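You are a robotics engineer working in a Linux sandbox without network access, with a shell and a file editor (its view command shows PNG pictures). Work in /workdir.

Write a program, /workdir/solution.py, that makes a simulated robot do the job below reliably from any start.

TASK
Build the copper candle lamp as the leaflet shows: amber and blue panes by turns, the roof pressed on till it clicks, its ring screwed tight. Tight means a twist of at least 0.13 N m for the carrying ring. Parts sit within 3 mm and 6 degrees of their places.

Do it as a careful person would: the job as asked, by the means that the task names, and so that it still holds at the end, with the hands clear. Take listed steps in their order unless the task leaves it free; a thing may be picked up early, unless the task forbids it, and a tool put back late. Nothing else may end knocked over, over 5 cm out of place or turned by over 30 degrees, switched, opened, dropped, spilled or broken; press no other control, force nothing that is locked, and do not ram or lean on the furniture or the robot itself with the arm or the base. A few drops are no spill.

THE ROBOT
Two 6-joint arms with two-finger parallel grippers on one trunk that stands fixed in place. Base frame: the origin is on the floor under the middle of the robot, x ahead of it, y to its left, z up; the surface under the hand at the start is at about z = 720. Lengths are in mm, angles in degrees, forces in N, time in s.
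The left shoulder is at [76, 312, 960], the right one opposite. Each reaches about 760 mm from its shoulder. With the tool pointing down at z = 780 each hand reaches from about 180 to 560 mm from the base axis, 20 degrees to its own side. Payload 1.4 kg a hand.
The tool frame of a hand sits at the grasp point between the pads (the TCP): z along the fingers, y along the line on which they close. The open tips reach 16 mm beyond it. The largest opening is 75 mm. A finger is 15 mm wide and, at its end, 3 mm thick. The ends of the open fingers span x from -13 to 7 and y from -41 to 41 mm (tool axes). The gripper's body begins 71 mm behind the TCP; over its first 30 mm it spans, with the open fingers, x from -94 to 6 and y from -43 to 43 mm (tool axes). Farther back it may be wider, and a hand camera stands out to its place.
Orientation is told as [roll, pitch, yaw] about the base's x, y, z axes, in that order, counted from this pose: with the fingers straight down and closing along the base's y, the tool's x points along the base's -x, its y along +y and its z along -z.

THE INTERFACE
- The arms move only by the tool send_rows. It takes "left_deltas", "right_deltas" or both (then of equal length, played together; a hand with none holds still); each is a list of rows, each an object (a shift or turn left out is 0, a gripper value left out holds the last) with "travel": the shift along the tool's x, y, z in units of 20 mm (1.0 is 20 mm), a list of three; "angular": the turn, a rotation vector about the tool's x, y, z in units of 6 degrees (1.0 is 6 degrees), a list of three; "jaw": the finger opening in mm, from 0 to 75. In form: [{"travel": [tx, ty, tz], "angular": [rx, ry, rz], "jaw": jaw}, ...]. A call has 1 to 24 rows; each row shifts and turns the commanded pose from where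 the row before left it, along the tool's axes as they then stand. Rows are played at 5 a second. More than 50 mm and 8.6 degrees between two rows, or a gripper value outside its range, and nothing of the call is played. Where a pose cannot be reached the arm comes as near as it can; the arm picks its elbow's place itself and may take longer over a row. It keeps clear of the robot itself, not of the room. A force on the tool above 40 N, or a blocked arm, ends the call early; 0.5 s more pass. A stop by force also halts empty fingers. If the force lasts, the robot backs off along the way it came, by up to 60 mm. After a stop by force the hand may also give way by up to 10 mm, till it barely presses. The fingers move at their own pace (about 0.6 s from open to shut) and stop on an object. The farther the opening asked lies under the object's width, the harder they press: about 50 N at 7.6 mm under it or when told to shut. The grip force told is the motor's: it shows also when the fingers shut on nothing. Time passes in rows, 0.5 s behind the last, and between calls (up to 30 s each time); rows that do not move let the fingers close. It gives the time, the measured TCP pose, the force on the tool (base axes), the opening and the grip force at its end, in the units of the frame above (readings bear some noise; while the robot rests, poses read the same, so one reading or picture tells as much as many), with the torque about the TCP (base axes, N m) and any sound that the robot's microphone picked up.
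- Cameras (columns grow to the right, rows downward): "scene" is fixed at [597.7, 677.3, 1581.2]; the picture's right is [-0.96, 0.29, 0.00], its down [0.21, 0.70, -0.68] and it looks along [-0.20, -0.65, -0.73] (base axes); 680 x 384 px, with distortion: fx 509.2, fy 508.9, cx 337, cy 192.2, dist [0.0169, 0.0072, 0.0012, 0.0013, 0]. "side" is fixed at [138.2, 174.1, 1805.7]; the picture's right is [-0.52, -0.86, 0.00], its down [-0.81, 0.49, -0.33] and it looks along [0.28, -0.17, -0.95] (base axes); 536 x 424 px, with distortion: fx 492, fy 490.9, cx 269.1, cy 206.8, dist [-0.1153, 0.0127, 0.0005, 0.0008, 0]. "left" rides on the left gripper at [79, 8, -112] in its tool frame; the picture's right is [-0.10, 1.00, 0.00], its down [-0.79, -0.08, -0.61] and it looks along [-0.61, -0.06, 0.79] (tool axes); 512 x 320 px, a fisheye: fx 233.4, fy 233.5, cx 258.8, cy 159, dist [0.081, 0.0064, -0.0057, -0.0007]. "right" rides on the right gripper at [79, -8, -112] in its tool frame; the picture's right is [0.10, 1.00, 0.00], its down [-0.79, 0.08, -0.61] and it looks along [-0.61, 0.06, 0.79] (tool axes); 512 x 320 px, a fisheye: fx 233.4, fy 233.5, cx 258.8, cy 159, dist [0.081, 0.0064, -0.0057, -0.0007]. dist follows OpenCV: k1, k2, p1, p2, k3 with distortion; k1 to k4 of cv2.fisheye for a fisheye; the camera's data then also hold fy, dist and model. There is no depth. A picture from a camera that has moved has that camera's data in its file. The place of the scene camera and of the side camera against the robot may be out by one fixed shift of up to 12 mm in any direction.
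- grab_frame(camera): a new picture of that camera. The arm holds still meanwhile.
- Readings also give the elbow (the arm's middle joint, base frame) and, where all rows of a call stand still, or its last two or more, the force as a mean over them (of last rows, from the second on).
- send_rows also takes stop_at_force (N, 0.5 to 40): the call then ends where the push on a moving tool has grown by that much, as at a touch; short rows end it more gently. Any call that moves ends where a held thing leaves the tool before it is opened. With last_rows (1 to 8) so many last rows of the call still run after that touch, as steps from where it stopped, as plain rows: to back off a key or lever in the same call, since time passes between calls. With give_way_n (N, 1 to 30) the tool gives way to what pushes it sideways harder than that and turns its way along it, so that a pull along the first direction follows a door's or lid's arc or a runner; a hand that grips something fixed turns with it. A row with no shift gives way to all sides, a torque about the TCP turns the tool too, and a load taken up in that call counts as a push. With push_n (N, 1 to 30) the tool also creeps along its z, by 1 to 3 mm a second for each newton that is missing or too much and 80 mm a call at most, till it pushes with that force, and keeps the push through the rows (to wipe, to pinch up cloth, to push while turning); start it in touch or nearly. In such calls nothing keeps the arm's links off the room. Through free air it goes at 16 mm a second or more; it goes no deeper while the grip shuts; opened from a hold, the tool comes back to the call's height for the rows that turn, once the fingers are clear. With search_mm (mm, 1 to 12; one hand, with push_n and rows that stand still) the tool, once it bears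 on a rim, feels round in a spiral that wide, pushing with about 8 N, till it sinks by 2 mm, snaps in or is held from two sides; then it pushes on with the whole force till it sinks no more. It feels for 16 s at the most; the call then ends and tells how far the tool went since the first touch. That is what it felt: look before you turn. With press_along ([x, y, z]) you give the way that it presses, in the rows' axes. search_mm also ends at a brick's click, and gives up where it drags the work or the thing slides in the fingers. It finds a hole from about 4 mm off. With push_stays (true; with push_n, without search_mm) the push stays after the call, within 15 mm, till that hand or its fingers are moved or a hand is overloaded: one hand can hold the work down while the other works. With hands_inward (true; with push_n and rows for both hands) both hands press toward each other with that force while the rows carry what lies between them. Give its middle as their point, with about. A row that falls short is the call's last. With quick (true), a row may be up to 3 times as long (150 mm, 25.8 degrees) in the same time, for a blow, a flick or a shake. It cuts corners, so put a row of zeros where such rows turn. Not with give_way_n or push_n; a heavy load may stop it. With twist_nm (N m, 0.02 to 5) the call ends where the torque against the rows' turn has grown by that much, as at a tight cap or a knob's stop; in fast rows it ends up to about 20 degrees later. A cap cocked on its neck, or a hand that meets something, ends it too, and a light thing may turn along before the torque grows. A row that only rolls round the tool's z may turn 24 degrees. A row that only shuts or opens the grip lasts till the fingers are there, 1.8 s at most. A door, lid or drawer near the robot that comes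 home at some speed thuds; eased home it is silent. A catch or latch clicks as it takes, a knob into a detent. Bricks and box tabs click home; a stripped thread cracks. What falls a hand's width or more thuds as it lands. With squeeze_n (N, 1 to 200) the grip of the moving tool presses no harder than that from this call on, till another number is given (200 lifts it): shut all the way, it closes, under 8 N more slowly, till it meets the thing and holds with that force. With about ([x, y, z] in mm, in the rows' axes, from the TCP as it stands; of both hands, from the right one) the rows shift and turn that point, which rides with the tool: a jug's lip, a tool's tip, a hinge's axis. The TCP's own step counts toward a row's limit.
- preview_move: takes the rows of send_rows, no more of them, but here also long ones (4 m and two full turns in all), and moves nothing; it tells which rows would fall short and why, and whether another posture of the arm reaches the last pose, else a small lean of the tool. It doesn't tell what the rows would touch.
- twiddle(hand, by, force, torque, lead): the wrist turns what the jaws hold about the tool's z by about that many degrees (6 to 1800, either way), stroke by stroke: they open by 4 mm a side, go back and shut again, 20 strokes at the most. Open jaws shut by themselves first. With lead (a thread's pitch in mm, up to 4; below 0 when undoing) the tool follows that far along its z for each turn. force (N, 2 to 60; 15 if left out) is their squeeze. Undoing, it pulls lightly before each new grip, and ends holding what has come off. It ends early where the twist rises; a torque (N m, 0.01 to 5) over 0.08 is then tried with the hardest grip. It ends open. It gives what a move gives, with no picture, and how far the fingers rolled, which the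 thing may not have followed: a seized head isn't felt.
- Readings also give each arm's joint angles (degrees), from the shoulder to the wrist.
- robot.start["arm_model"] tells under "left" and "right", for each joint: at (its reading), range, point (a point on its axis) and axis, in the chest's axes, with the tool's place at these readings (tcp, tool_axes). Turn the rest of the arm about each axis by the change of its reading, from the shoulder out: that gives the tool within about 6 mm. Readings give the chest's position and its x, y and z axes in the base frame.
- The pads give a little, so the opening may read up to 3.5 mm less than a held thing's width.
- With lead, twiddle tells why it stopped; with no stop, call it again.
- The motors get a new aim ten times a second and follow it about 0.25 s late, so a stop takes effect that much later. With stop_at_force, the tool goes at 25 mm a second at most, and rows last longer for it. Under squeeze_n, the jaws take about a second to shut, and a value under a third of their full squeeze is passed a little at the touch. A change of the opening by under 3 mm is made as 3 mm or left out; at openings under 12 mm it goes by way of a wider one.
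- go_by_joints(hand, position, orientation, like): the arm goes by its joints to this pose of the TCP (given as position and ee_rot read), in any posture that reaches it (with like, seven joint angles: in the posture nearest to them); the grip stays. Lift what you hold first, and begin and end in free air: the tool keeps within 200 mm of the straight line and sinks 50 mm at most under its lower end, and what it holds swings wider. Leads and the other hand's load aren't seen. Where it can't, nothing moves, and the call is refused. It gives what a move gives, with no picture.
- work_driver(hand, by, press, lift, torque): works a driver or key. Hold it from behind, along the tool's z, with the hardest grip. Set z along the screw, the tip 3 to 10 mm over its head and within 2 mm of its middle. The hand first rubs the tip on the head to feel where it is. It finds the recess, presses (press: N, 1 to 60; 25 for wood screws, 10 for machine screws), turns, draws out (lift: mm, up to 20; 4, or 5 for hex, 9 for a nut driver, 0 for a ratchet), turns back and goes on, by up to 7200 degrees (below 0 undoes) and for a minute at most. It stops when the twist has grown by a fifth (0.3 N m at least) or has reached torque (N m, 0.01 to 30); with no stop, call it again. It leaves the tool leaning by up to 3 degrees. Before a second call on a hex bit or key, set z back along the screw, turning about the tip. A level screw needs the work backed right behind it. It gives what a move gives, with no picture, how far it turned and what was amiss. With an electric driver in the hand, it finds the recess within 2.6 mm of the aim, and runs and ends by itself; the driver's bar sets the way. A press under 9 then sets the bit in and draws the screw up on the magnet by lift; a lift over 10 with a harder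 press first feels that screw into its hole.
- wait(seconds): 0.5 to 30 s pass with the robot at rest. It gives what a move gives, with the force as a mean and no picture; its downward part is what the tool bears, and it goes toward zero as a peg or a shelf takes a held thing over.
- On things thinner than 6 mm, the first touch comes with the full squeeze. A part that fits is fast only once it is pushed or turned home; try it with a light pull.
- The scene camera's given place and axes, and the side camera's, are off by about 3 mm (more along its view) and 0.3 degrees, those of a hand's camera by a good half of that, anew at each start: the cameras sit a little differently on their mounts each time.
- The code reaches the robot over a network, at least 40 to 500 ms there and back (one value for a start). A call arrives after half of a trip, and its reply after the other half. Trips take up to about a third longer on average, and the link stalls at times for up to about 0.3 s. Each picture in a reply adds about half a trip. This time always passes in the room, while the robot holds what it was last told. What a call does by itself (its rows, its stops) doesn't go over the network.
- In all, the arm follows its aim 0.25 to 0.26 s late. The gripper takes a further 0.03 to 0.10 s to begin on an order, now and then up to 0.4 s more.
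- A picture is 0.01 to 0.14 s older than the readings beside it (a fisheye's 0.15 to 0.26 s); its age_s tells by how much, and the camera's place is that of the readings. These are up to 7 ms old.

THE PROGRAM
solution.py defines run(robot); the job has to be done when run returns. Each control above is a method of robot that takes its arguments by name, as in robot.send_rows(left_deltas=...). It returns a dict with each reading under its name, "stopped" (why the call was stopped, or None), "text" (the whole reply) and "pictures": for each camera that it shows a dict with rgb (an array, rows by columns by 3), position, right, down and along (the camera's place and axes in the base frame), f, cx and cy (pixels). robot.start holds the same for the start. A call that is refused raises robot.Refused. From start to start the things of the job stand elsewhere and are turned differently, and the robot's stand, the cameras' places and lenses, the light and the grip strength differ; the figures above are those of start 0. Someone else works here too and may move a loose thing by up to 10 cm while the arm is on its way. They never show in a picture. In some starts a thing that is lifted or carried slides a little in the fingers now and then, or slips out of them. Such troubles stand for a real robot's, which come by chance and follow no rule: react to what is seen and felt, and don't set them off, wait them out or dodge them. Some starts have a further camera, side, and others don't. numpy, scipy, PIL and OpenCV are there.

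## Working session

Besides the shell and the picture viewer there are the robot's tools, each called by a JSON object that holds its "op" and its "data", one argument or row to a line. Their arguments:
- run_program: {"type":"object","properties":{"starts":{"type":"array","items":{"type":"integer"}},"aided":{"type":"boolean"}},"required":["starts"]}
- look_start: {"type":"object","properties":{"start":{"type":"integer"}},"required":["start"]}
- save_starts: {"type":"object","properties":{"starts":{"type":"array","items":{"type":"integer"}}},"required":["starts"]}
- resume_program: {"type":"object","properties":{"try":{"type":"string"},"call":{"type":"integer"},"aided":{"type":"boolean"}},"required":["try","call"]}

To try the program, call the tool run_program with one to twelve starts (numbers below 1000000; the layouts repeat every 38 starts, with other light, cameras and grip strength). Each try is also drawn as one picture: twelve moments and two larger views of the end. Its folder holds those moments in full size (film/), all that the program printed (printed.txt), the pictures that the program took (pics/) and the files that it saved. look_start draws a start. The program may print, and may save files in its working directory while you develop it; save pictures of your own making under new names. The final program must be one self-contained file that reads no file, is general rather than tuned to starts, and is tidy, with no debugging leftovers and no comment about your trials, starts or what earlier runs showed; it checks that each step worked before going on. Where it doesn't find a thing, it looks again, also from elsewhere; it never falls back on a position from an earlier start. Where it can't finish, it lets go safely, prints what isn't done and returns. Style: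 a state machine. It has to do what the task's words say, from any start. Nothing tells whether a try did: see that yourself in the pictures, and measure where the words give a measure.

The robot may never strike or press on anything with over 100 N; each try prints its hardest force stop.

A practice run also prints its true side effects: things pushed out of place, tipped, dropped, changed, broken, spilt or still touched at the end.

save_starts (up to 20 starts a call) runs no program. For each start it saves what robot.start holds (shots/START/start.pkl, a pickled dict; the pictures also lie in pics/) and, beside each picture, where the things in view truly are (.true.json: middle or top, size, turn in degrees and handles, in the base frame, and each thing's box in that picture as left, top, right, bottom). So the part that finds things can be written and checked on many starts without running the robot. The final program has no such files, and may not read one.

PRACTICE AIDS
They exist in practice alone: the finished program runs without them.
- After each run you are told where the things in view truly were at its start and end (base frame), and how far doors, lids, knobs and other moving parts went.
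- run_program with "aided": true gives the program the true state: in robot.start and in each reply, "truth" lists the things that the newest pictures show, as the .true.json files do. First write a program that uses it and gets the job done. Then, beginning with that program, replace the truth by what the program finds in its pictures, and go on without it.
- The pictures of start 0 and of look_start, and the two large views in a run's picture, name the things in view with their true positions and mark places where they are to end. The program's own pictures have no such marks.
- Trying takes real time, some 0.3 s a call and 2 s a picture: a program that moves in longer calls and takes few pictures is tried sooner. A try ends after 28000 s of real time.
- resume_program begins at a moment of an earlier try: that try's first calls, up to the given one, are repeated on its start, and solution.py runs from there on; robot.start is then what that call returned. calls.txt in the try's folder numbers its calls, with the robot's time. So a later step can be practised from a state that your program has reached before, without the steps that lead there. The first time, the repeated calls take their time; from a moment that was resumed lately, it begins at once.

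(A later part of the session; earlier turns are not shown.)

View /workdir/tmp/m.png

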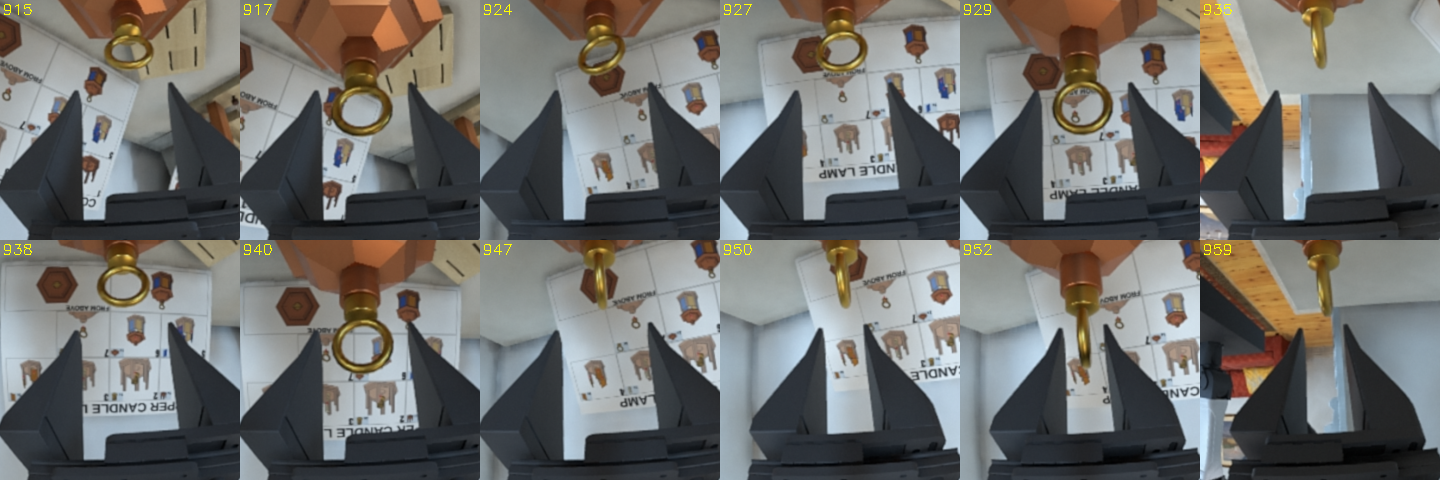

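```bash
cd /workdir && wc -l src/*.py && cat build.sh
```

```text
  245 src/a_geometry.py
  205 src/b_shapes.py
  230 src/c_vision.py
  354 src/d_motion.py
  266 src/e_scout.py
  294 src/f_plan.py
  314 src/g_work.py
  151 src/h_job.py
 2059 total
#!/bin/bash
cd /workdir; cat src/[a-z]_*.py > lamp.py
```

```bash
cd /workdir && cat src/a_geometry.py src/b_shapes.py
```

```text
"""Builds the copper candle lamp: frame, holder, candle, panes, roof, carrying ring.

The parts are found and measured by fitting their outlines to the hand cameras' pictures.
Every look at the frame also refines the arms' calibration.  Lengths are in mm, angles in
degrees; poses are 4 x 4 matrices in the base frame unless their name says otherwise.
"""
import collections
import copy
import itertools
import re

import cv2
import numpy as np
from scipy.spatial.distance import cdist
from scipy.spatial.transform import Rotation

TABLE = 720.0
UP = np.array([0.0, 0.0, 1.0])


class Trouble(Exception):
    """A step did not go as it should."""


class Lost(Trouble):
    """A thing is not where it was thought to be."""

    def __init__(self, name):
        super().__init__(f"the {name} is not where it was")
        self.name = name


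class Awkward(Trouble):
    """A part has to be set down and taken anew."""


# ---------------------------------------------------------------- geometry

def pose(rotation=None, at=(0, 0, 0)):
    matrix = np.eye(4)
    if rotation is not None:
        matrix[:3, :3] = rotation
    matrix[:3, 3] = at
    return matrix


def shift(x=0.0, y=0.0, z=0.0):
    return pose(at=(x, y, z))


def turn(x=0.0, y=0.0, z=0.0):
    return pose(cv2.Rodrigues(np.radians([float(x), float(y), float(z)]))[0])


def inverse(matrix):
    return pose(matrix[:3, :3].T, -matrix[:3, :3].T @ matrix[:3, 3])


def apply(matrix, points):
    return np.asarray(points, float) @ matrix[:3, :3].T + matrix[:3, 3]


def turn_vector(matrix):
    return Rotation.from_matrix(matrix[:3, :3]).as_rotvec(degrees=True)


def turn_about(point, vector):
    return shift(*point) @ turn(*vector) @ shift(*-np.asarray(point, float))


def gap(a, b):
    """Distance and angle between two poses."""
    cosine = (np.sum(a[:3, :3] * b[:3, :3]) - 1) / 2
    return np.linalg.norm(a[:3, 3] - b[:3, 3]), np.degrees(np.arccos(np.clip(cosine, -1, 1)))


def between(a, b, share):
    rotation = a @ turn(*turn_vector(inverse(a) @ b) * share)
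    return pose(rotation[:3, :3], a[:3, 3] + share * (b[:3, 3] - a[:3, 3]))


def bearing(vector):
    return np.degrees(np.arctan2(vector[1], vector[0]))


def tilt(matrix):
    return np.degrees(np.arccos(np.clip(matrix[2, 2], -1, 1)))


def wrap(angle, period=360.0):
    return (angle + period / 2) % period - period / 2


def unit(vector):
    return vector / (np.linalg.norm(vector, axis=-1, keepdims=True) + 1e-9)


def ramp(value, zero, one):
    return np.clip((value - zero) / (one - zero), 0, 1)


def tool_pose(at, yaw, lean):
    """Fingers down, then leant so that they point toward the bearing yaw."""
    return shift(*at) @ turn(z=yaw) @ turn(y=180 - lean)


# ---------------------------------------------------------------- arm kinematics

SHOULDER = {"left": np.array([60.0, 300.0, 960.0]), "right": np.array([60.0, -300.0, 960.0])}
SHOULDER_OFFSET, UPPER_ARM, FOREARM, FOREARM_BEND, WRIST_LINK = 20.0, 264.0, 252.25, 13.76, 74.0
WRIST_IN_TOOL = np.array([-44.0, 0.0, -166.3])
HEADING_PLAY = 0.13
JOINT_LOW = np.array([-148.0, -88.0, 24.0, -88.0, -88.0, -118.0])
JOINT_HIGH = np.array([148.0, 118.0, 175.0, 88.0, 88.0, 118.0])


def arm_chain(side, joints):
    """Shoulder, elbow and both wrist points, and the tool's pose."""
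    heading, upper, elbow, pitch, sideways, roll = np.radians(joints)
    out = np.array([np.cos(heading), np.sin(heading), 0.0])
    across = np.array([-out[1], out[0], 0.0])
    slope = upper + elbow + pitch
    angles = np.array([np.pi / 2, upper, upper + elbow - np.radians(FOREARM_BEND), slope])
    ways = np.outer(np.sin(angles), out) + np.outer(np.cos(angles), UP)
    lengths = np.array([[SHOULDER_OFFSET], [UPPER_ARM], [FOREARM], [WRIST_LINK]])
    points = SHOULDER[side] + np.cumsum(lengths * ways, axis=0)
    z = np.cos(sideways) * ways[3] + np.sin(sideways) * across
    x0 = np.cos(slope) * out - np.sin(slope) * UP
    y0 = np.cos(sideways) * across - np.sin(sideways) * ways[3]
    axes = np.array([np.cos(roll) * x0 + np.sin(roll) * y0, np.cos(roll) * y0 - np.sin(roll) * x0, z]).T
    return points, pose(axes, points[3] - axes @ WRIST_IN_TOOL)


def forward(side, joints):
    return arm_chain(side, joints)[1]


def solve_joints(side, tool):
    """Joint angles for a tool pose; a pose out of reach gives a straight elbow."""
    wrist = apply(tool, WRIST_IN_TOOL) - SHOULDER[side]
    heading = np.arctan2(wrist[1], wrist[0])
    out = np.array([np.cos(heading), np.sin(heading), 0.0])
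    across = np.array([-out[1], out[0], 0.0])
    x, z = tool[:3, 0], tool[:3, 2]
    slope = np.arctan2(z @ out, z[2]) % (2 * np.pi)
    sideways = np.arcsin(np.clip(z @ across, -1, 1))
    far = wrist @ out - SHOULDER_OFFSET - WRIST_LINK * np.sin(slope)
    high = wrist[2] - WRIST_LINK * np.cos(slope)
    span = np.hypot(far, high)
    cosine = (UPPER_ARM ** 2 + span ** 2 - FOREARM ** 2) / (2 * UPPER_ARM * span)
    upper = np.arctan2(far, high) - np.arccos(np.clip(cosine, -1, 1))
    fore = np.arctan2(far - UPPER_ARM * np.sin(upper), high - UPPER_ARM * np.cos(upper))
    elbow = fore - upper + np.radians(FOREARM_BEND)
    x0 = np.cos(slope) * out - np.sin(slope) * UP
    y0 = np.cos(sideways) * across - np.sin(sideways) * (np.sin(slope) * out + np.cos(slope) * UP)
    return np.degrees([heading, upper, elbow, slope - upper - elbow, sideways, np.arctan2(x @ y0, x @ x0)])


def joint_margin(joints):
    return min((joints - JOINT_LOW).min(), (JOINT_HIGH - joints).min())


def sag(joints):
    """How far the wrist joints yield under the hand's own weight."""
    slope, sideways = np.radians([joints[1:4].sum(), joints[4]])
    return np.array([0, 0, 0, 1.1 * np.sin(slope), -1.0 * np.sin(sideways), 0])


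def read_pose(reply, side):
    axes = Rotation.from_euler("xyz", reply[side + "_ee_rot"], degrees=True).as_matrix()
    return pose(axes @ np.diag([-1.0, 1.0, -1.0]), reply[side + "_position"])


def picture_pose(picture):
    u, _, vt = np.linalg.svd(np.array([picture["right"], picture["down"], picture["along"]]).T)
    return pose(u @ vt, picture["position"])


class Calibration:
    """Kalman filter over each arm's joint offsets and camera mount, and the frame's place."""

    ARM_SPREAD = [0.5, 0.7, 0.7, 2.8, 0.7, 2.6, 0.2, 0.2, 0.2, 1.2, 1.2, 1.5]
    ARM_NOISE = [0.2, 0.2, 0.2, 0.9, 0.9, 0.9]
    FIRST = {"left": 0, "right": 12}
    PLACE = slice(24, 27)

    def __init__(self, start):
        self.state, self.known = np.zeros(27), set()
        self.covariance = np.diag(np.square(self.ARM_SPREAD * 2 + [100.0] * 3))
        self.given_mount = {side: inverse(read_pose(start, side)) @ picture_pose(start["pictures"][side])
                            for side in SHOULDER}

    def errors(self, side, state=None):
        return (self.state if state is None else state)[self.FIRST[side]:][:12]

    def tool(self, side, joints, state=None):
        return forward(side, joints + self.errors(side, state)[:6] + sag(joints))

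    def joints_for(self, side, tool):
        joints = solve_joints(side, tool) - self.errors(side)[:6]
        return joints - sag(joints)

    def mount(self, side, state=None):
        errors = self.errors(side, state)
        return shift(*errors[9:]) @ self.given_mount[side] @ turn(*errors[6:9])

    def frame(self, state=None):
        x, y, yaw = (self.state if state is None else state)[self.PLACE]
        return shift(x, y, TABLE) @ turn(z=yaw)

    def loosen_frame(self, spread, new_pose=None):
        self.covariance[self.PLACE, self.PLACE] += np.eye(3) * spread ** 2
        if new_pose is not None:
            self.state[self.PLACE] = new_pose[0, 3], new_pose[1, 3], bearing(new_pose[:3, 0])

    def learn(self, view, sighting):
        """Takes in a free fit of the frame; tells whether it agreed with what is known."""
        seen = inverse(view.camera) @ sighting.pose
        seen = seen @ turn(z=60 * round((self.state[26] - bearing(sighting.pose[:3, 0])) / 60))
        middle = FRAME.centre

        def misfit(state):
            placed = self.tool(view.side, view.joints, state) @ self.mount(view.side, state) @ seen
            frame = self.frame(state)
            return np.r_[turn_vector(placed @ inverse(frame)), apply(placed, middle) - apply(frame, middle)]

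        lever = np.eye(6)
        lever[3:, :3] = np.cross(np.eye(3), apply(sighting.pose, middle) - view.tool[:3, 3]).T * np.pi / 180
        noise = sighting.covariance + lever @ np.diag(np.square(self.ARM_NOISE)) @ lever.T
        state = self.state
        for _ in range(2):
            residual = misfit(state)
            slope = np.array([misfit(state + step) - residual for step in np.eye(27) * 1e-3]).T * 1e3
            surprise = residual + slope @ (self.state - state)
            weight = np.linalg.inv(slope @ self.covariance @ slope.T + noise)
            gain = self.covariance @ slope.T @ weight
            state = self.state - gain @ surprise
        if surprise @ weight @ surprise > 40:
            return False
        self.state = state
        self.known.add(view.side)
        self.covariance -= gain @ slope @ self.covariance
        return True


# ---------------------------------------------------------------- colours

def hue_saturation_value(image):
    return cv2.split(cv2.cvtColor(np.ascontiguousarray(image, np.float32), cv2.COLOR_RGB2HSV))


def copper(image):
    hue, saturation, value = hue_saturation_value(image)
    hue = wrap(hue)
    return ramp(hue, -8, 2) * ramp(hue, 29, 23) * ramp(saturation, 0.2, 0.4) * ramp(value, 0.05, 0.12)


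def brass(image):
    hue, saturation, value = hue_saturation_value(image)
    return ramp(hue, 26, 34) * ramp(hue, 62, 54) * ramp(saturation, 0.3, 0.55) * ramp(value, 0.05, 0.12)


def wax(image):
    red, green, blue_ = np.moveaxis(image, -1, 0) + 0.02
    yellow = np.log((red + 2 * green) / (3 * blue_))
    likeness = ramp(yellow, 0.015, 0.1) + ramp(green, 1.06, 1.25) * ramp(yellow, -0.02, 0.03)
    return np.minimum(likeness, 1) * ramp(yellow, 0.36, 0.26) * ramp(green, 0.5, 0.65) * ramp(red / green, 1.3, 1.2)


def wax_or_white(image):
    _, saturation, value = hue_saturation_value(image)
    return 0.6 * wax(image) + 0.4 * ramp(saturation, 0.4, 0.25) * ramp(value, 0.4, 1.3)


def warmth(image):
    return np.log((image[..., 0] + 0.03) / (image[..., 2] + 0.03))


def amber(image):
    yellow = warmth(image[..., [1, 1, 2]])
    return ramp(warmth(image), 0.48, 0.72) * ramp(yellow / np.maximum(warmth(image), 0.1), 0.49, 0.58)


def blue(image):
    return ramp(warmth(image), -0.1, -0.45)


def yellowish(image):
    return ramp(image[..., 1] - image[..., 2], -0.6, 0.6) * 2


def bluish(image):
    return -yellowish(image)


def gripper_black(image):
    _, saturation, value = hue_saturation_value(image)
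    return ramp(value, 0.62, 0.45) * np.maximum(ramp(saturation, 0.4, 0.3), ramp(value, 0.12, 0.05))


EDGE_COLOURS = {wax: wax_or_white, amber: yellowish, blue: bluish}


# ---------------------------------------------------------------- shapes of the parts

def disc(radius, z, corners=24):
    angles = np.arange(corners) * 2 * np.pi / corners
    return np.c_[radius * np.cos(angles), radius * np.sin(angles), np.full(corners, z)]


def lathed(*profile):
    return np.vstack([disc(radius, z) for radius, z in profile])


def hexagonal(*profile):
    return np.vstack([disc(apothem / np.cos(np.pi / 6), z, 6) for apothem, z in profile])


def lattice(xs, ys, zs):
    return np.array(list(itertools.product(xs, ys, zs)), float)


def cylinder(radius, low, high, x=0.0, y=0.0):
    return [x, y, (low + high) / 2, 0, 0, (high - low) / 2, radius]


def block(xs, ys, zs):
    return [*np.mean([xs, ys, zs], axis=1), *np.ptp([xs, ys, zs], axis=1) / 2, 0]


def solid_distances(local, solids):
    """Signed distances of points (solid, point, xyz) to boxes with rounded upright edges."""
    beyond = np.abs(local - solids[:, None, :3]) - solids[:, None, 3:6]
    x, y, z = beyond[..., 0], beyond[..., 1], beyond[..., 2]
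    flat = np.hypot(np.maximum(x, 0), np.maximum(y, 0)) + np.minimum(np.maximum(x, y), 0) - solids[:, None, 6]
    return np.hypot(np.maximum(flat, 0), np.maximum(z, 0)) + np.minimum(np.maximum(flat, z), 0)


class Shape:
    """A part as convex pieces (for its outline) and as solids (for keeping clear of it).

    rests are the ways in which it can lie on the table, each with its period in yaw.
    core are points inside it; halo are points in the free air beside it.
    """

    def __init__(self, colour, pieces, solids, rests=(), core=(UP,), halo=(UP,)):
        self.colour, self.pieces, self.solids, self.rests = colour, pieces, np.array(solids, float), rests
        self.edge_colour, self.any_edge = EDGE_COLOURS.get(colour, colour), 0.4 if colour is wax else 0
        self.core, self.halo = np.vstack(core), np.vstack(halo)
        corners = np.vstack(pieces)
        self.centre = (corners.min(0) + corners.max(0)) / 2
        self.height = corners[:, 2].max()
        self.hull = corners[np.unique(np.round(corners / 6), axis=0, return_index=True)[1]]


POST_RADIUS, POST_TOP, SLOT_APOTHEM, FLOOR_HEIGHT = 60.4, 119.7, 53.6, 20.0
HOLDER_HEIGHT, CANDLE_HEIGHT, KNOB_TOP, STUD_TOP = 46.0, 56.0, 82.6, 91.0
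EYE_CENTRE, EYE_RADIUS, EYE_WIRE, COLLAR_HEIGHT = 30.2, 16.1, 2.9, 11.6
PANE_WIDTH, PANE_HEIGHT, RACK_FLOOR, RACK_TOP = 53.0, 98.0, 8.0, 24.0
HOLDER_SEAT, CANDLE_SEAT, PANE_SEAT, ROOF_SEAT, RING_SEAT, THREAD_START = 13.0, 41.0, 20.0, 111.0, 195.0, 198.0
STANDING = np.eye(4)
PANE_FLIP = turn_about((0, 0, PANE_HEIGHT / 2), (180, 0, 0))


def frame_shape():
    section = [(66.5, 0), (61.2, 9.2), (54.2, 5.2), (54.2, -5.2), (61.2, -9.2)]
    post = np.array([(x, y, z) for x, y in section for z in (5, POST_TOP)])
    pieces = [hexagonal((68, 0), (68, 3.8), (58.5, 16)), hexagonal((55.7, 1), (55.7, 32))]
    pieces += [apply(turn(z=60 * k), post) for k in range(6)]
    solids = [cylinder(76, 0, 12), cylinder(65, 0, 32)]
    solids += [cylinder(9, 0, POST_TOP, x, y) for x, y, _ in disc(POST_RADIUS, 0, 6)]
    core = [disc(POST_RADIUS, z, 6) for z in (48, 72, 96, 112)] + [disc(60, 8, 12), disc(25, 16, 6)]
    halo = [disc(92, 0, 18)] + [apply(turn(z=30), disc(64, z, 6)) for z in (96, 112)]
    return Shape(copper, pieces, solids, [(STANDING, 60)], core, halo)


def roof_shape():
    pieces = [hexagonal((60.6, 0), (60.6, 10)), hexagonal((69, 9.5), (69, 10.7), (46.7, 22.7)),
              hexagonal((46.7, 10), (46.7, 34.5), (34, 51.1), (7.8, 65.1)), lathed((13.8, 50), (13.8, KNOB_TOP))]
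    solids = [cylinder(78, 0, 14), cylinder(62, 0, 24), cylinder(51, 0, 42), cylinder(35, 0, 56),
              cylinder(14, 0, KNOB_TOP), cylinder(3, 0, STUD_TOP)]
    core = [disc(70, 10, 6), disc(58, 16, 12), disc(40, 32, 6), disc(20, 48, 6), disc(4, 72, 3)]
    halo = [apply(turn(z=30), disc(79, 10, 6)), disc(90, 10, 18)]
    return Shape(copper, pieces, solids, [(STANDING, 60)], core, halo)


def holder_shape():
    pieces = [lathed((19, 0), (19, 7), (6.5, 13)), lathed((6.5, 7), (6.5, 25)), lathed((15, 23.5), (15, HOLDER_HEIGHT))]
    lying = shift(z=19) @ turn(x=96)
    core = [disc(13, 4, 6), disc(10, 28, 4), disc(11, 40, 6)]
    return Shape(brass, pieces, [cylinder(19, 0, 12), cylinder(15, 0, HOLDER_HEIGHT)], [(STANDING, 1), (lying, 360)],
                 core, [disc(30, 0, 10), disc(26, 44, 10), disc(1, 60, 2)])


def candle_shape():
    lying = shift(z=11) @ turn(x=90)
    core = [disc(5, z, 4) for z in (8, 20, 32, 48)]
    halo = [disc(20, z, 8) for z in (0, 28, 56)] + [disc(1, 76, 2)]
    return Shape(wax, [lathed((11, 0), (11, CANDLE_HEIGHT))], [cylinder(11, 0, 61)], [(STANDING, 1), (lying, 180)], core, halo)


def ring_shape():
    def circle(radius, corners):
        return apply(shift(z=EYE_CENTRE) @ turn(x=90), disc(radius, 0, corners))

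    wire = apply(shift(x=EYE_RADIUS) @ turn(x=90), disc(EYE_WIRE, 0, 10))
    link = np.vstack([wire, apply(turn(z=20), wire)])
    pieces = [lathed((10.7, 0), (10.7, COLLAR_HEIGHT))]
    pieces += [apply(shift(z=EYE_CENTRE) @ turn(x=90) @ turn(z=20 * k), link) for k in range(18)]
    solids = [cylinder(11, 0, COLLAR_HEIGHT), block((-19, 19), (-3, 3), (COLLAR_HEIGHT, 50))]
    lying = shift(z=13) @ turn(x=102.5)
    core = [circle(EYE_RADIUS, 12), disc(6, 3, 4), disc(6, 9, 4)]
    halo = [circle(5, 6), circle(27, 12)[:7], lattice((-19, 19), (0,), (0, 6)), lattice((-6, 6), (0,), (-10,))]
    return Shape(brass, pieces, solids, [(lying, 360), (STANDING, 180)], core, halo)


def pane_shape(colour):
    half = PANE_WIDTH / 2
    sheet = lattice((-1.5, 1.5), (-half, half), (0, PANE_HEIGHT))
    lying = shift(z=1.5) @ turn(y=90)
    core = [lattice((0,), (-23, 0, 23), (4, 26, 49, 72, 94))]
    halo = [lattice((0,), (-31, 31), (4, 26, 49, 72, 94)), lattice((0,), (-23, 0, 23), (-5, 103))]
    shape = Shape(colour, [sheet], [block((-1.5, 1.5), (-half, half), (0, PANE_HEIGHT))], [(lying, 180)], core, halo)
    shape.hull = lattice((0,), np.linspace(-half, half, 5), np.linspace(0, PANE_HEIGHT, 6))
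    return shape


FRAME, ROOF, HOLDER, CANDLE, RING = frame_shape(), roof_shape(), holder_shape(), candle_shape(), ring_shape()
ROOFED_FRAME = Shape(copper, FRAME.pieces + [piece + ROOF_SEAT * UP for piece in ROOF.pieces],
                     np.vstack([FRAME.solids, ROOF.solids + np.eye(7)[2] * ROOF_SEAT]), FRAME.rests,
                     [FRAME.core, ROOF.core + ROOF_SEAT * UP], [disc(92, 0, 18), ROOF.halo + ROOF_SEAT * UP])
PANE = {"amber": pane_shape(amber), "blue": pane_shape(blue)}
RACK = Shape(None, [lattice((-70, 70), (-85, 85), (0, RACK_TOP))], [block((-70, 70), (-85, 85), (0, RACK_TOP))])
RACK_SLOTS = {f"{colour} pane {row + 2}": shift(50 * row, 43 * side * (1 if row else -1), RACK_FLOOR)
              for colour, side in (("amber", -1), ("blue", 1)) for row in (-1, 0, 1)}


def filled_rack_shape(slots):
    """The rack is recognised by the blue panes in it."""
    sheet = lattice((-1.5, 1.5), (-PANE_WIDTH / 2, PANE_WIDTH / 2), (RACK_TOP - RACK_FLOOR, PANE_HEIGHT))
    core = lattice((0,), (-21, 0, 21), (24, 48, 72, 90))
    halo = np.vstack([lattice((0,), (-33, 33), (24, 48, 72, 90)), lattice((0,), (-21, 0, 21), (106,))])
    pieces, cores, halos = ([apply(slot, points) for slot in slots] for points in (sheet, core, halo))
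    return Shape(blue, pieces, [], [(STANDING, 360)], cores, halos)


SHAPES = {"frame": FRAME, "roof": ROOF, "holder": HOLDER, "candle": CANDLE, "ring": RING, "rack": RACK,
          **{name: PANE[name.split()[0]] for name in RACK_SLOTS}}
```

```bash
cd /workdir && cat src/c_vision.py
```

```text
# ---------------------------------------------------------------- seeing

EDGE_BIAS = 0.3
ON_TABLE = (0.4, 0.4, 15, 15, 15, 1.6)
FREE = (8, 8, 8, 30, 30, 30)


def sample(image, pixels, border=cv2.BORDER_REPLICATE):
    pixels = pixels.astype(np.float32)
    return cv2.remap(image, pixels[..., 0], pixels[..., 1], cv2.INTER_LINEAR, borderMode=border)


def local_grey(rgb):
    """The colour that the grey table has in each part of a picture."""
    small = cv2.resize(rgb, None, fx=0.25, fy=0.25, interpolation=cv2.INTER_AREA).astype(np.float32) + 1
    top = small.max(2)
    pale = (top > 80) & (top < 245) & (np.ptp(small, axis=2) < 0.35 * top)
    usual = np.median(small[pale], axis=0) if pale.sum() > 200 else np.full(3, 150, np.float32)
    grey = usual
    for tolerance, blur in ((0.2, 14), (0.12, 8), (0.07, 6), (0.05, 5)):
        ratio = np.log(small / grey)
        weight = pale * np.exp(-(np.ptp(ratio, axis=2) / tolerance) ** 2 - (ratio.mean(2) / 0.25) ** 2)
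        sums = cv2.GaussianBlur(np.dstack([small * weight[..., None], weight]), (0, 0), blur)
        grey = (sums[..., :3] + 0.02 * grey) / (sums[..., 3:] + 0.02)
    brightness = grey.mean(2, keepdims=True) / usual.mean()
    return cv2.resize(grey * np.clip(brightness, 0.85, 1.25) / brightness, rgb.shape[1::-1])


class View:
    """A hand camera's picture, scaled so that the grey table is 1 in each colour."""

    def __init__(self, side, picture, calibration, play=0.0):
        self.side, self.calibration = side, calibration
        self.focal = np.array([picture["f"], picture["fy"]])
        self.middle = np.array([picture["cx"], picture["cy"]])
        self.distortion = picture["dist"]
        self.joints = solve_joints(side, picture_pose(picture) @ inverse(calibration.given_mount[side]))
        self.joints[0] -= play
        self.image = picture["rgb"].astype(np.float32) / local_grey(picture["rgb"])
        self.unhidden = 1 - cv2.dilate(cv2.medianBlur(gripper_black(self.image), 5), np.ones((3, 3)))

    @property
    def tool(self):
        return self.calibration.tool(self.side, self.joints)

    @property
    def camera(self):
        return self.tool @ self.calibration.mount(self.side)

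    def pixels(self, local):
        """Where points given in the camera's own frame show in the picture."""
        radius = np.hypot(local[..., 0], local[..., 1]) + 1e-9
        angle = np.minimum(np.arctan2(radius, local[..., 2]), 1.4)
        bent = angle * (1 + angle ** 2 * np.polyval(self.distortion[::-1], angle ** 2))
        return local[..., :2] * (bent / radius)[..., None] * self.focal + self.middle

    def without(self, things):
        """The same view, with the places where these things show counted as hidden."""
        mask, to_camera = np.zeros(self.unhidden.shape, np.uint8), inverse(self.camera)
        for thing in things:
            for piece in thing.shape.pieces:
                hull = cv2.convexHull(self.pixels(apply(to_camera @ thing.pose, piece)).astype(np.float32))
                cv2.fillConvexPoly(mask, np.round(hull).astype(np.int32), 1)
        view = copy.copy(self)
        view.unhidden = self.unhidden * (1 - cv2.dilate(mask, np.ones((5, 5))))
        return view

    def shown(self, pixels):
        """How far pixels lie in the picture and clear of the gripper."""
        return sample(self.unhidden, pixels.reshape(-1, 1, 2), cv2.BORDER_CONSTANT)[:, 0]


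def silhouette(pieces, step=2.5, focal=466.0):
    """Points on the outline of convex pieces (camera frame), and the outline's direction there."""
    axis = unit(np.vstack(pieces).mean(0))
    right = unit(np.cross([0, 1, 0], axis))
    facing = np.array([right, np.cross(axis, right), axis]).T

    def flatten(points):
        local = points @ facing
        return np.clip(focal * local[:, :2] / np.maximum(local[:, 2:], 5), -1200, 1200)

    flats = [flatten(piece) for piece in pieces]
    corner = np.vstack(flats).min(0) - 8
    mask = np.zeros((np.vstack(flats).max(0) + 9 - corner).astype(int)[::-1], np.uint8)
    starts, ends = [], []
    for piece, flat in zip(pieces, flats):
        order = cv2.convexHull(flat.astype(np.float32), returnPoints=False)[:, 0]
        cv2.fillConvexPoly(mask, np.round((flat[order] - corner) * 16).astype(np.int32), 1, shift=4)
        starts.append(piece[order])
        ends.append(piece[np.roll(order, -1)])
    starts, ends = np.vstack(starts), np.vstack(ends)
    sides = flatten(ends) - flatten(starts)
    run = np.r_[0, np.cumsum(np.linalg.norm(sides, axis=1))]
    marks = np.arange(step, run[-1], 2 * step)
    side = np.searchsorted(run, marks) - 1
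    share = ((marks - run[side]) / np.diff(run)[side])[:, None]
    points = starts[side] + share * (ends - starts)[side]
    outward = unit(sides[side])[:, ::-1] * [1, -1]
    outer = np.ones(len(points), bool)
    for away in (2, 5):
        column, row = np.round(flatten(points) + away * outward - corner).astype(int).T
        outer &= mask[row, column] == 0
    return points[outer], unit(ends - starts)[side][outer]


def nearest_edges(view, shape, pixels, normals, reach):
    """Offsets along the normals to where the shape's colour ends, and how distinct those edges are."""
    offsets = np.arange(-reach - 2.5, reach + 2.6, 0.5)
    line = pixels[:, None] + offsets[:, None] * normals[:, None]
    along = (normals[:, ::-1] * [1, -1])[:, None]
    profile = (2 * sample(view.image, line) + sample(view.image, line + along) + sample(view.image, line - along)) / 4
    share = shape.edge_colour(profile)
    slope = np.linalg.norm(profile[:, 6:-4] - profile[:, 4:-6], axis=2)
    offsets = offsets[5:-5]
    score = slope * np.clip(share[:, 1:-9] - share[:, 10:], shape.any_edge, 1) * (1 - gripper_black(profile[:, 10:]))
    score *= np.exp(-0.5 * (offsets / (0.9 * reach)) ** 2)
    rows, peak = np.arange(len(pixels))[:, None], score.argmax(1)
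    for _ in range(3):
        peak = np.clip(peak, 1, len(offsets) - 2)
        before, at, after = slope[rows, peak[:, None] + [-1, 0, 1]].T
        summit = offsets[peak] + 0.5 * np.clip(0.5 * (before - after) / np.minimum(before - 2 * at + after, -1e-6), -1, 1)
        peak = peak + np.argmax([before, at, after], axis=0) - 1
    return summit + EDGE_BIAS, ramp(score.max(1), 0.01, 0.04)


class Sighting:
    """A shape's pose, fitted to its outline in one view, starting from a guess.

    spread tells how sure the guess is: turns about and shifts along the given axes, or else upright ones through its middle.
    support counts the outline's points that lie on an edge, match is their share of the visible ones,
    and shown is the share of the outline that is visible.
    """

    def __init__(self, view, shape, guess, spread, reaches=(6, 4, 3, 2, 2), axes=None):
        self.view, self.shape, self.pose = view, shape, guess
        self.match = self.shown = self.support = 0.0
        axes = shift(*apply(guess, shape.centre)) if axes is None else axes
        both = np.kron(np.eye(2), axes[:3, :3])
        prior = both @ np.diag(np.array(spread, float) ** -2) @ both.T
        self.covariance = np.linalg.inv(prior)
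        camera, centre, change = view.camera, axes[:3, 3], np.zeros(6)
        for reach in reaches:
            local = inverse(camera) @ self.pose
            points, ways = silhouette([apply(local, piece) for piece in shape.pieces])
            if len(points) < 8:
                return
            pixels = view.pixels(points)
            flow = np.stack([view.pixels(points + step) - pixels for step in np.eye(3) * 0.01], axis=2) * 100
            normals = unit(np.einsum("nij,nj->ni", flow, ways))[:, ::-1] * [1, -1]
            offsets, distinct = nearest_edges(view, shape, pixels, normals, reach)
            shown = view.shown(pixels + 3 * normals) * view.shown(pixels - normals)
            push = np.einsum("ni,nij->nj", normals, flow) @ camera[:3, :3].T
            slope = np.c_[np.cross(apply(camera, points) - centre - change[3:], push) * np.pi / 180, push]
            step = np.zeros(6)
            for scale in np.maximum(0.5, reach / np.array([2, 4, 6, 8])):
                weight = distinct * shown / (1 + ((offsets - slope @ step) / scale) ** 2) ** 2 / max(scale, 0.7) ** 2
                information = slope.T @ (slope * weight[:, None]) + prior
                step = np.linalg.solve(information, slope.T @ (weight * offsets) - prior @ change)
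            change += step
            self.pose = shift(*change[3:]) @ turn_about(centre, change[:3]) @ guess
        self.covariance = np.linalg.inv(information)
        self.pixels, self.on_edge = pixels, distinct * shown * (np.abs(offsets - slope @ step) < 1)
        self.shown, self.support = shown.mean(), self.on_edge.sum()
        self.match = self.support / (shown.sum() + 5)


def colour_field(views, colour):
    """A function that tells, for rows of points, in what share of the views each has a colour."""
    maps = [(view, inverse(view.camera), np.dstack([colour(view.image) * view.unhidden, view.unhidden])) for view in views]

    def field(points):
        sums = sum(sample(image, view.pixels(apply(to_camera, points)), cv2.BORDER_CONSTANT) for view, to_camera, image in maps)
        return (sums[..., 0] + 0.05) / (sums[..., 1] + 0.2)
    return field


def propose(field, shape, rests, low, high, step, count, allowed=None):
    """The resting poses between two corners of the table that best fill a shape with its colour."""
    pad, layer_height, layers = int(130 / step), 6.0, {}
    xs, ys = (np.arange(a - pad * step, b + pad * step, step) for a, b in zip(low, high))
    floor = np.stack(np.meshgrid(xs, ys, [TABLE], indexing="ij"), axis=-1)[:, :, 0]

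    def filled(points):
        total = 0
        for i, j, k in np.round(points / [step, step, layer_height]).astype(int):
            if k not in layers:
                layers[k] = field(floor + UP * k * layer_height)
            total = total + layers[k][pad + i:len(xs) - pad + i, pad + j:len(ys) - pad + j]
        return total / len(points)

    poses = [shift(*-apply(turn(z=yaw) @ rest, shape.centre)[:2]) @ turn(z=yaw) @ rest
             for rest, period in rests for yaw in range(0, period, 10)]
    scores = np.array([filled(apply(each, shape.core)) - filled(apply(each, shape.halo)) for each in poses])
    spots = floor[pad:-pad, pad:-pad]
    best, which = scores.max(0), scores.argmax(0)
    if allowed:
        best[~allowed(spots.reshape(-1, 3)).reshape(best.shape)] = 0
    found = []
    while len(found) < count and best.max() > 0.08:
        cell = np.unravel_index(best.argmax(), best.shape)
        found.append((best[cell], shift(*spots[cell]) @ poses[which[cell]]))
        best[np.linalg.norm(spots - spots[cell], axis=2) < 20] = 0
    return found


def propose_askew(field, shape, low, high):
    """Like propose, but the best of all poses over the table: random ones are bettered in ever smaller steps."""
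    random = np.random.default_rng(0)
    points = np.vstack([shape.core, shape.halo]) - shape.centre

    def filled(turns, centres):
        placed = points @ turns.transpose(0, 2, 1) + centres[:, None]
        inside, beside = np.split(field(placed), [len(shape.core)], axis=1)
        return inside.mean(1) - beside.mean(1) - ramp(placed[:, :len(shape.core), 2].min(1), TABLE, TABLE - 20)

    centres = random.uniform([*low, TABLE], [*high, TABLE + 130], (20000, 3))
    centres = centres[np.argsort(-field(centres[:, None])[:, 0])[:600]]
    turns, tries = Rotation.random(len(centres), random).as_matrix(), 16
    for step, keep in zip(np.geomspace(14, 0.5, 40), np.geomspace(600, 12, 40).astype(int)):
        noise = random.normal(0, step, (len(centres), tries, 6)) * np.linspace(0, 1, tries)[:, None]
        changes = Rotation.from_rotvec(2.5 * noise[..., :3].reshape(-1, 3), degrees=True).as_matrix()
        turns, centres = changes @ turns.repeat(tries, 0), (centres[:, None] + noise[..., 3:]).reshape(-1, 3)
        scores = filled(turns, centres)
        best = np.arange(0, len(scores), tries) + scores.reshape(-1, tries).argmax(1)
        best = best[np.argsort(-scores[best])[:keep]]
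        turns, centres, scores = turns[best], centres[best], scores[best]
    return scores[0], pose(turns[0], centres[0]) @ shift(*-shape.centre)
```

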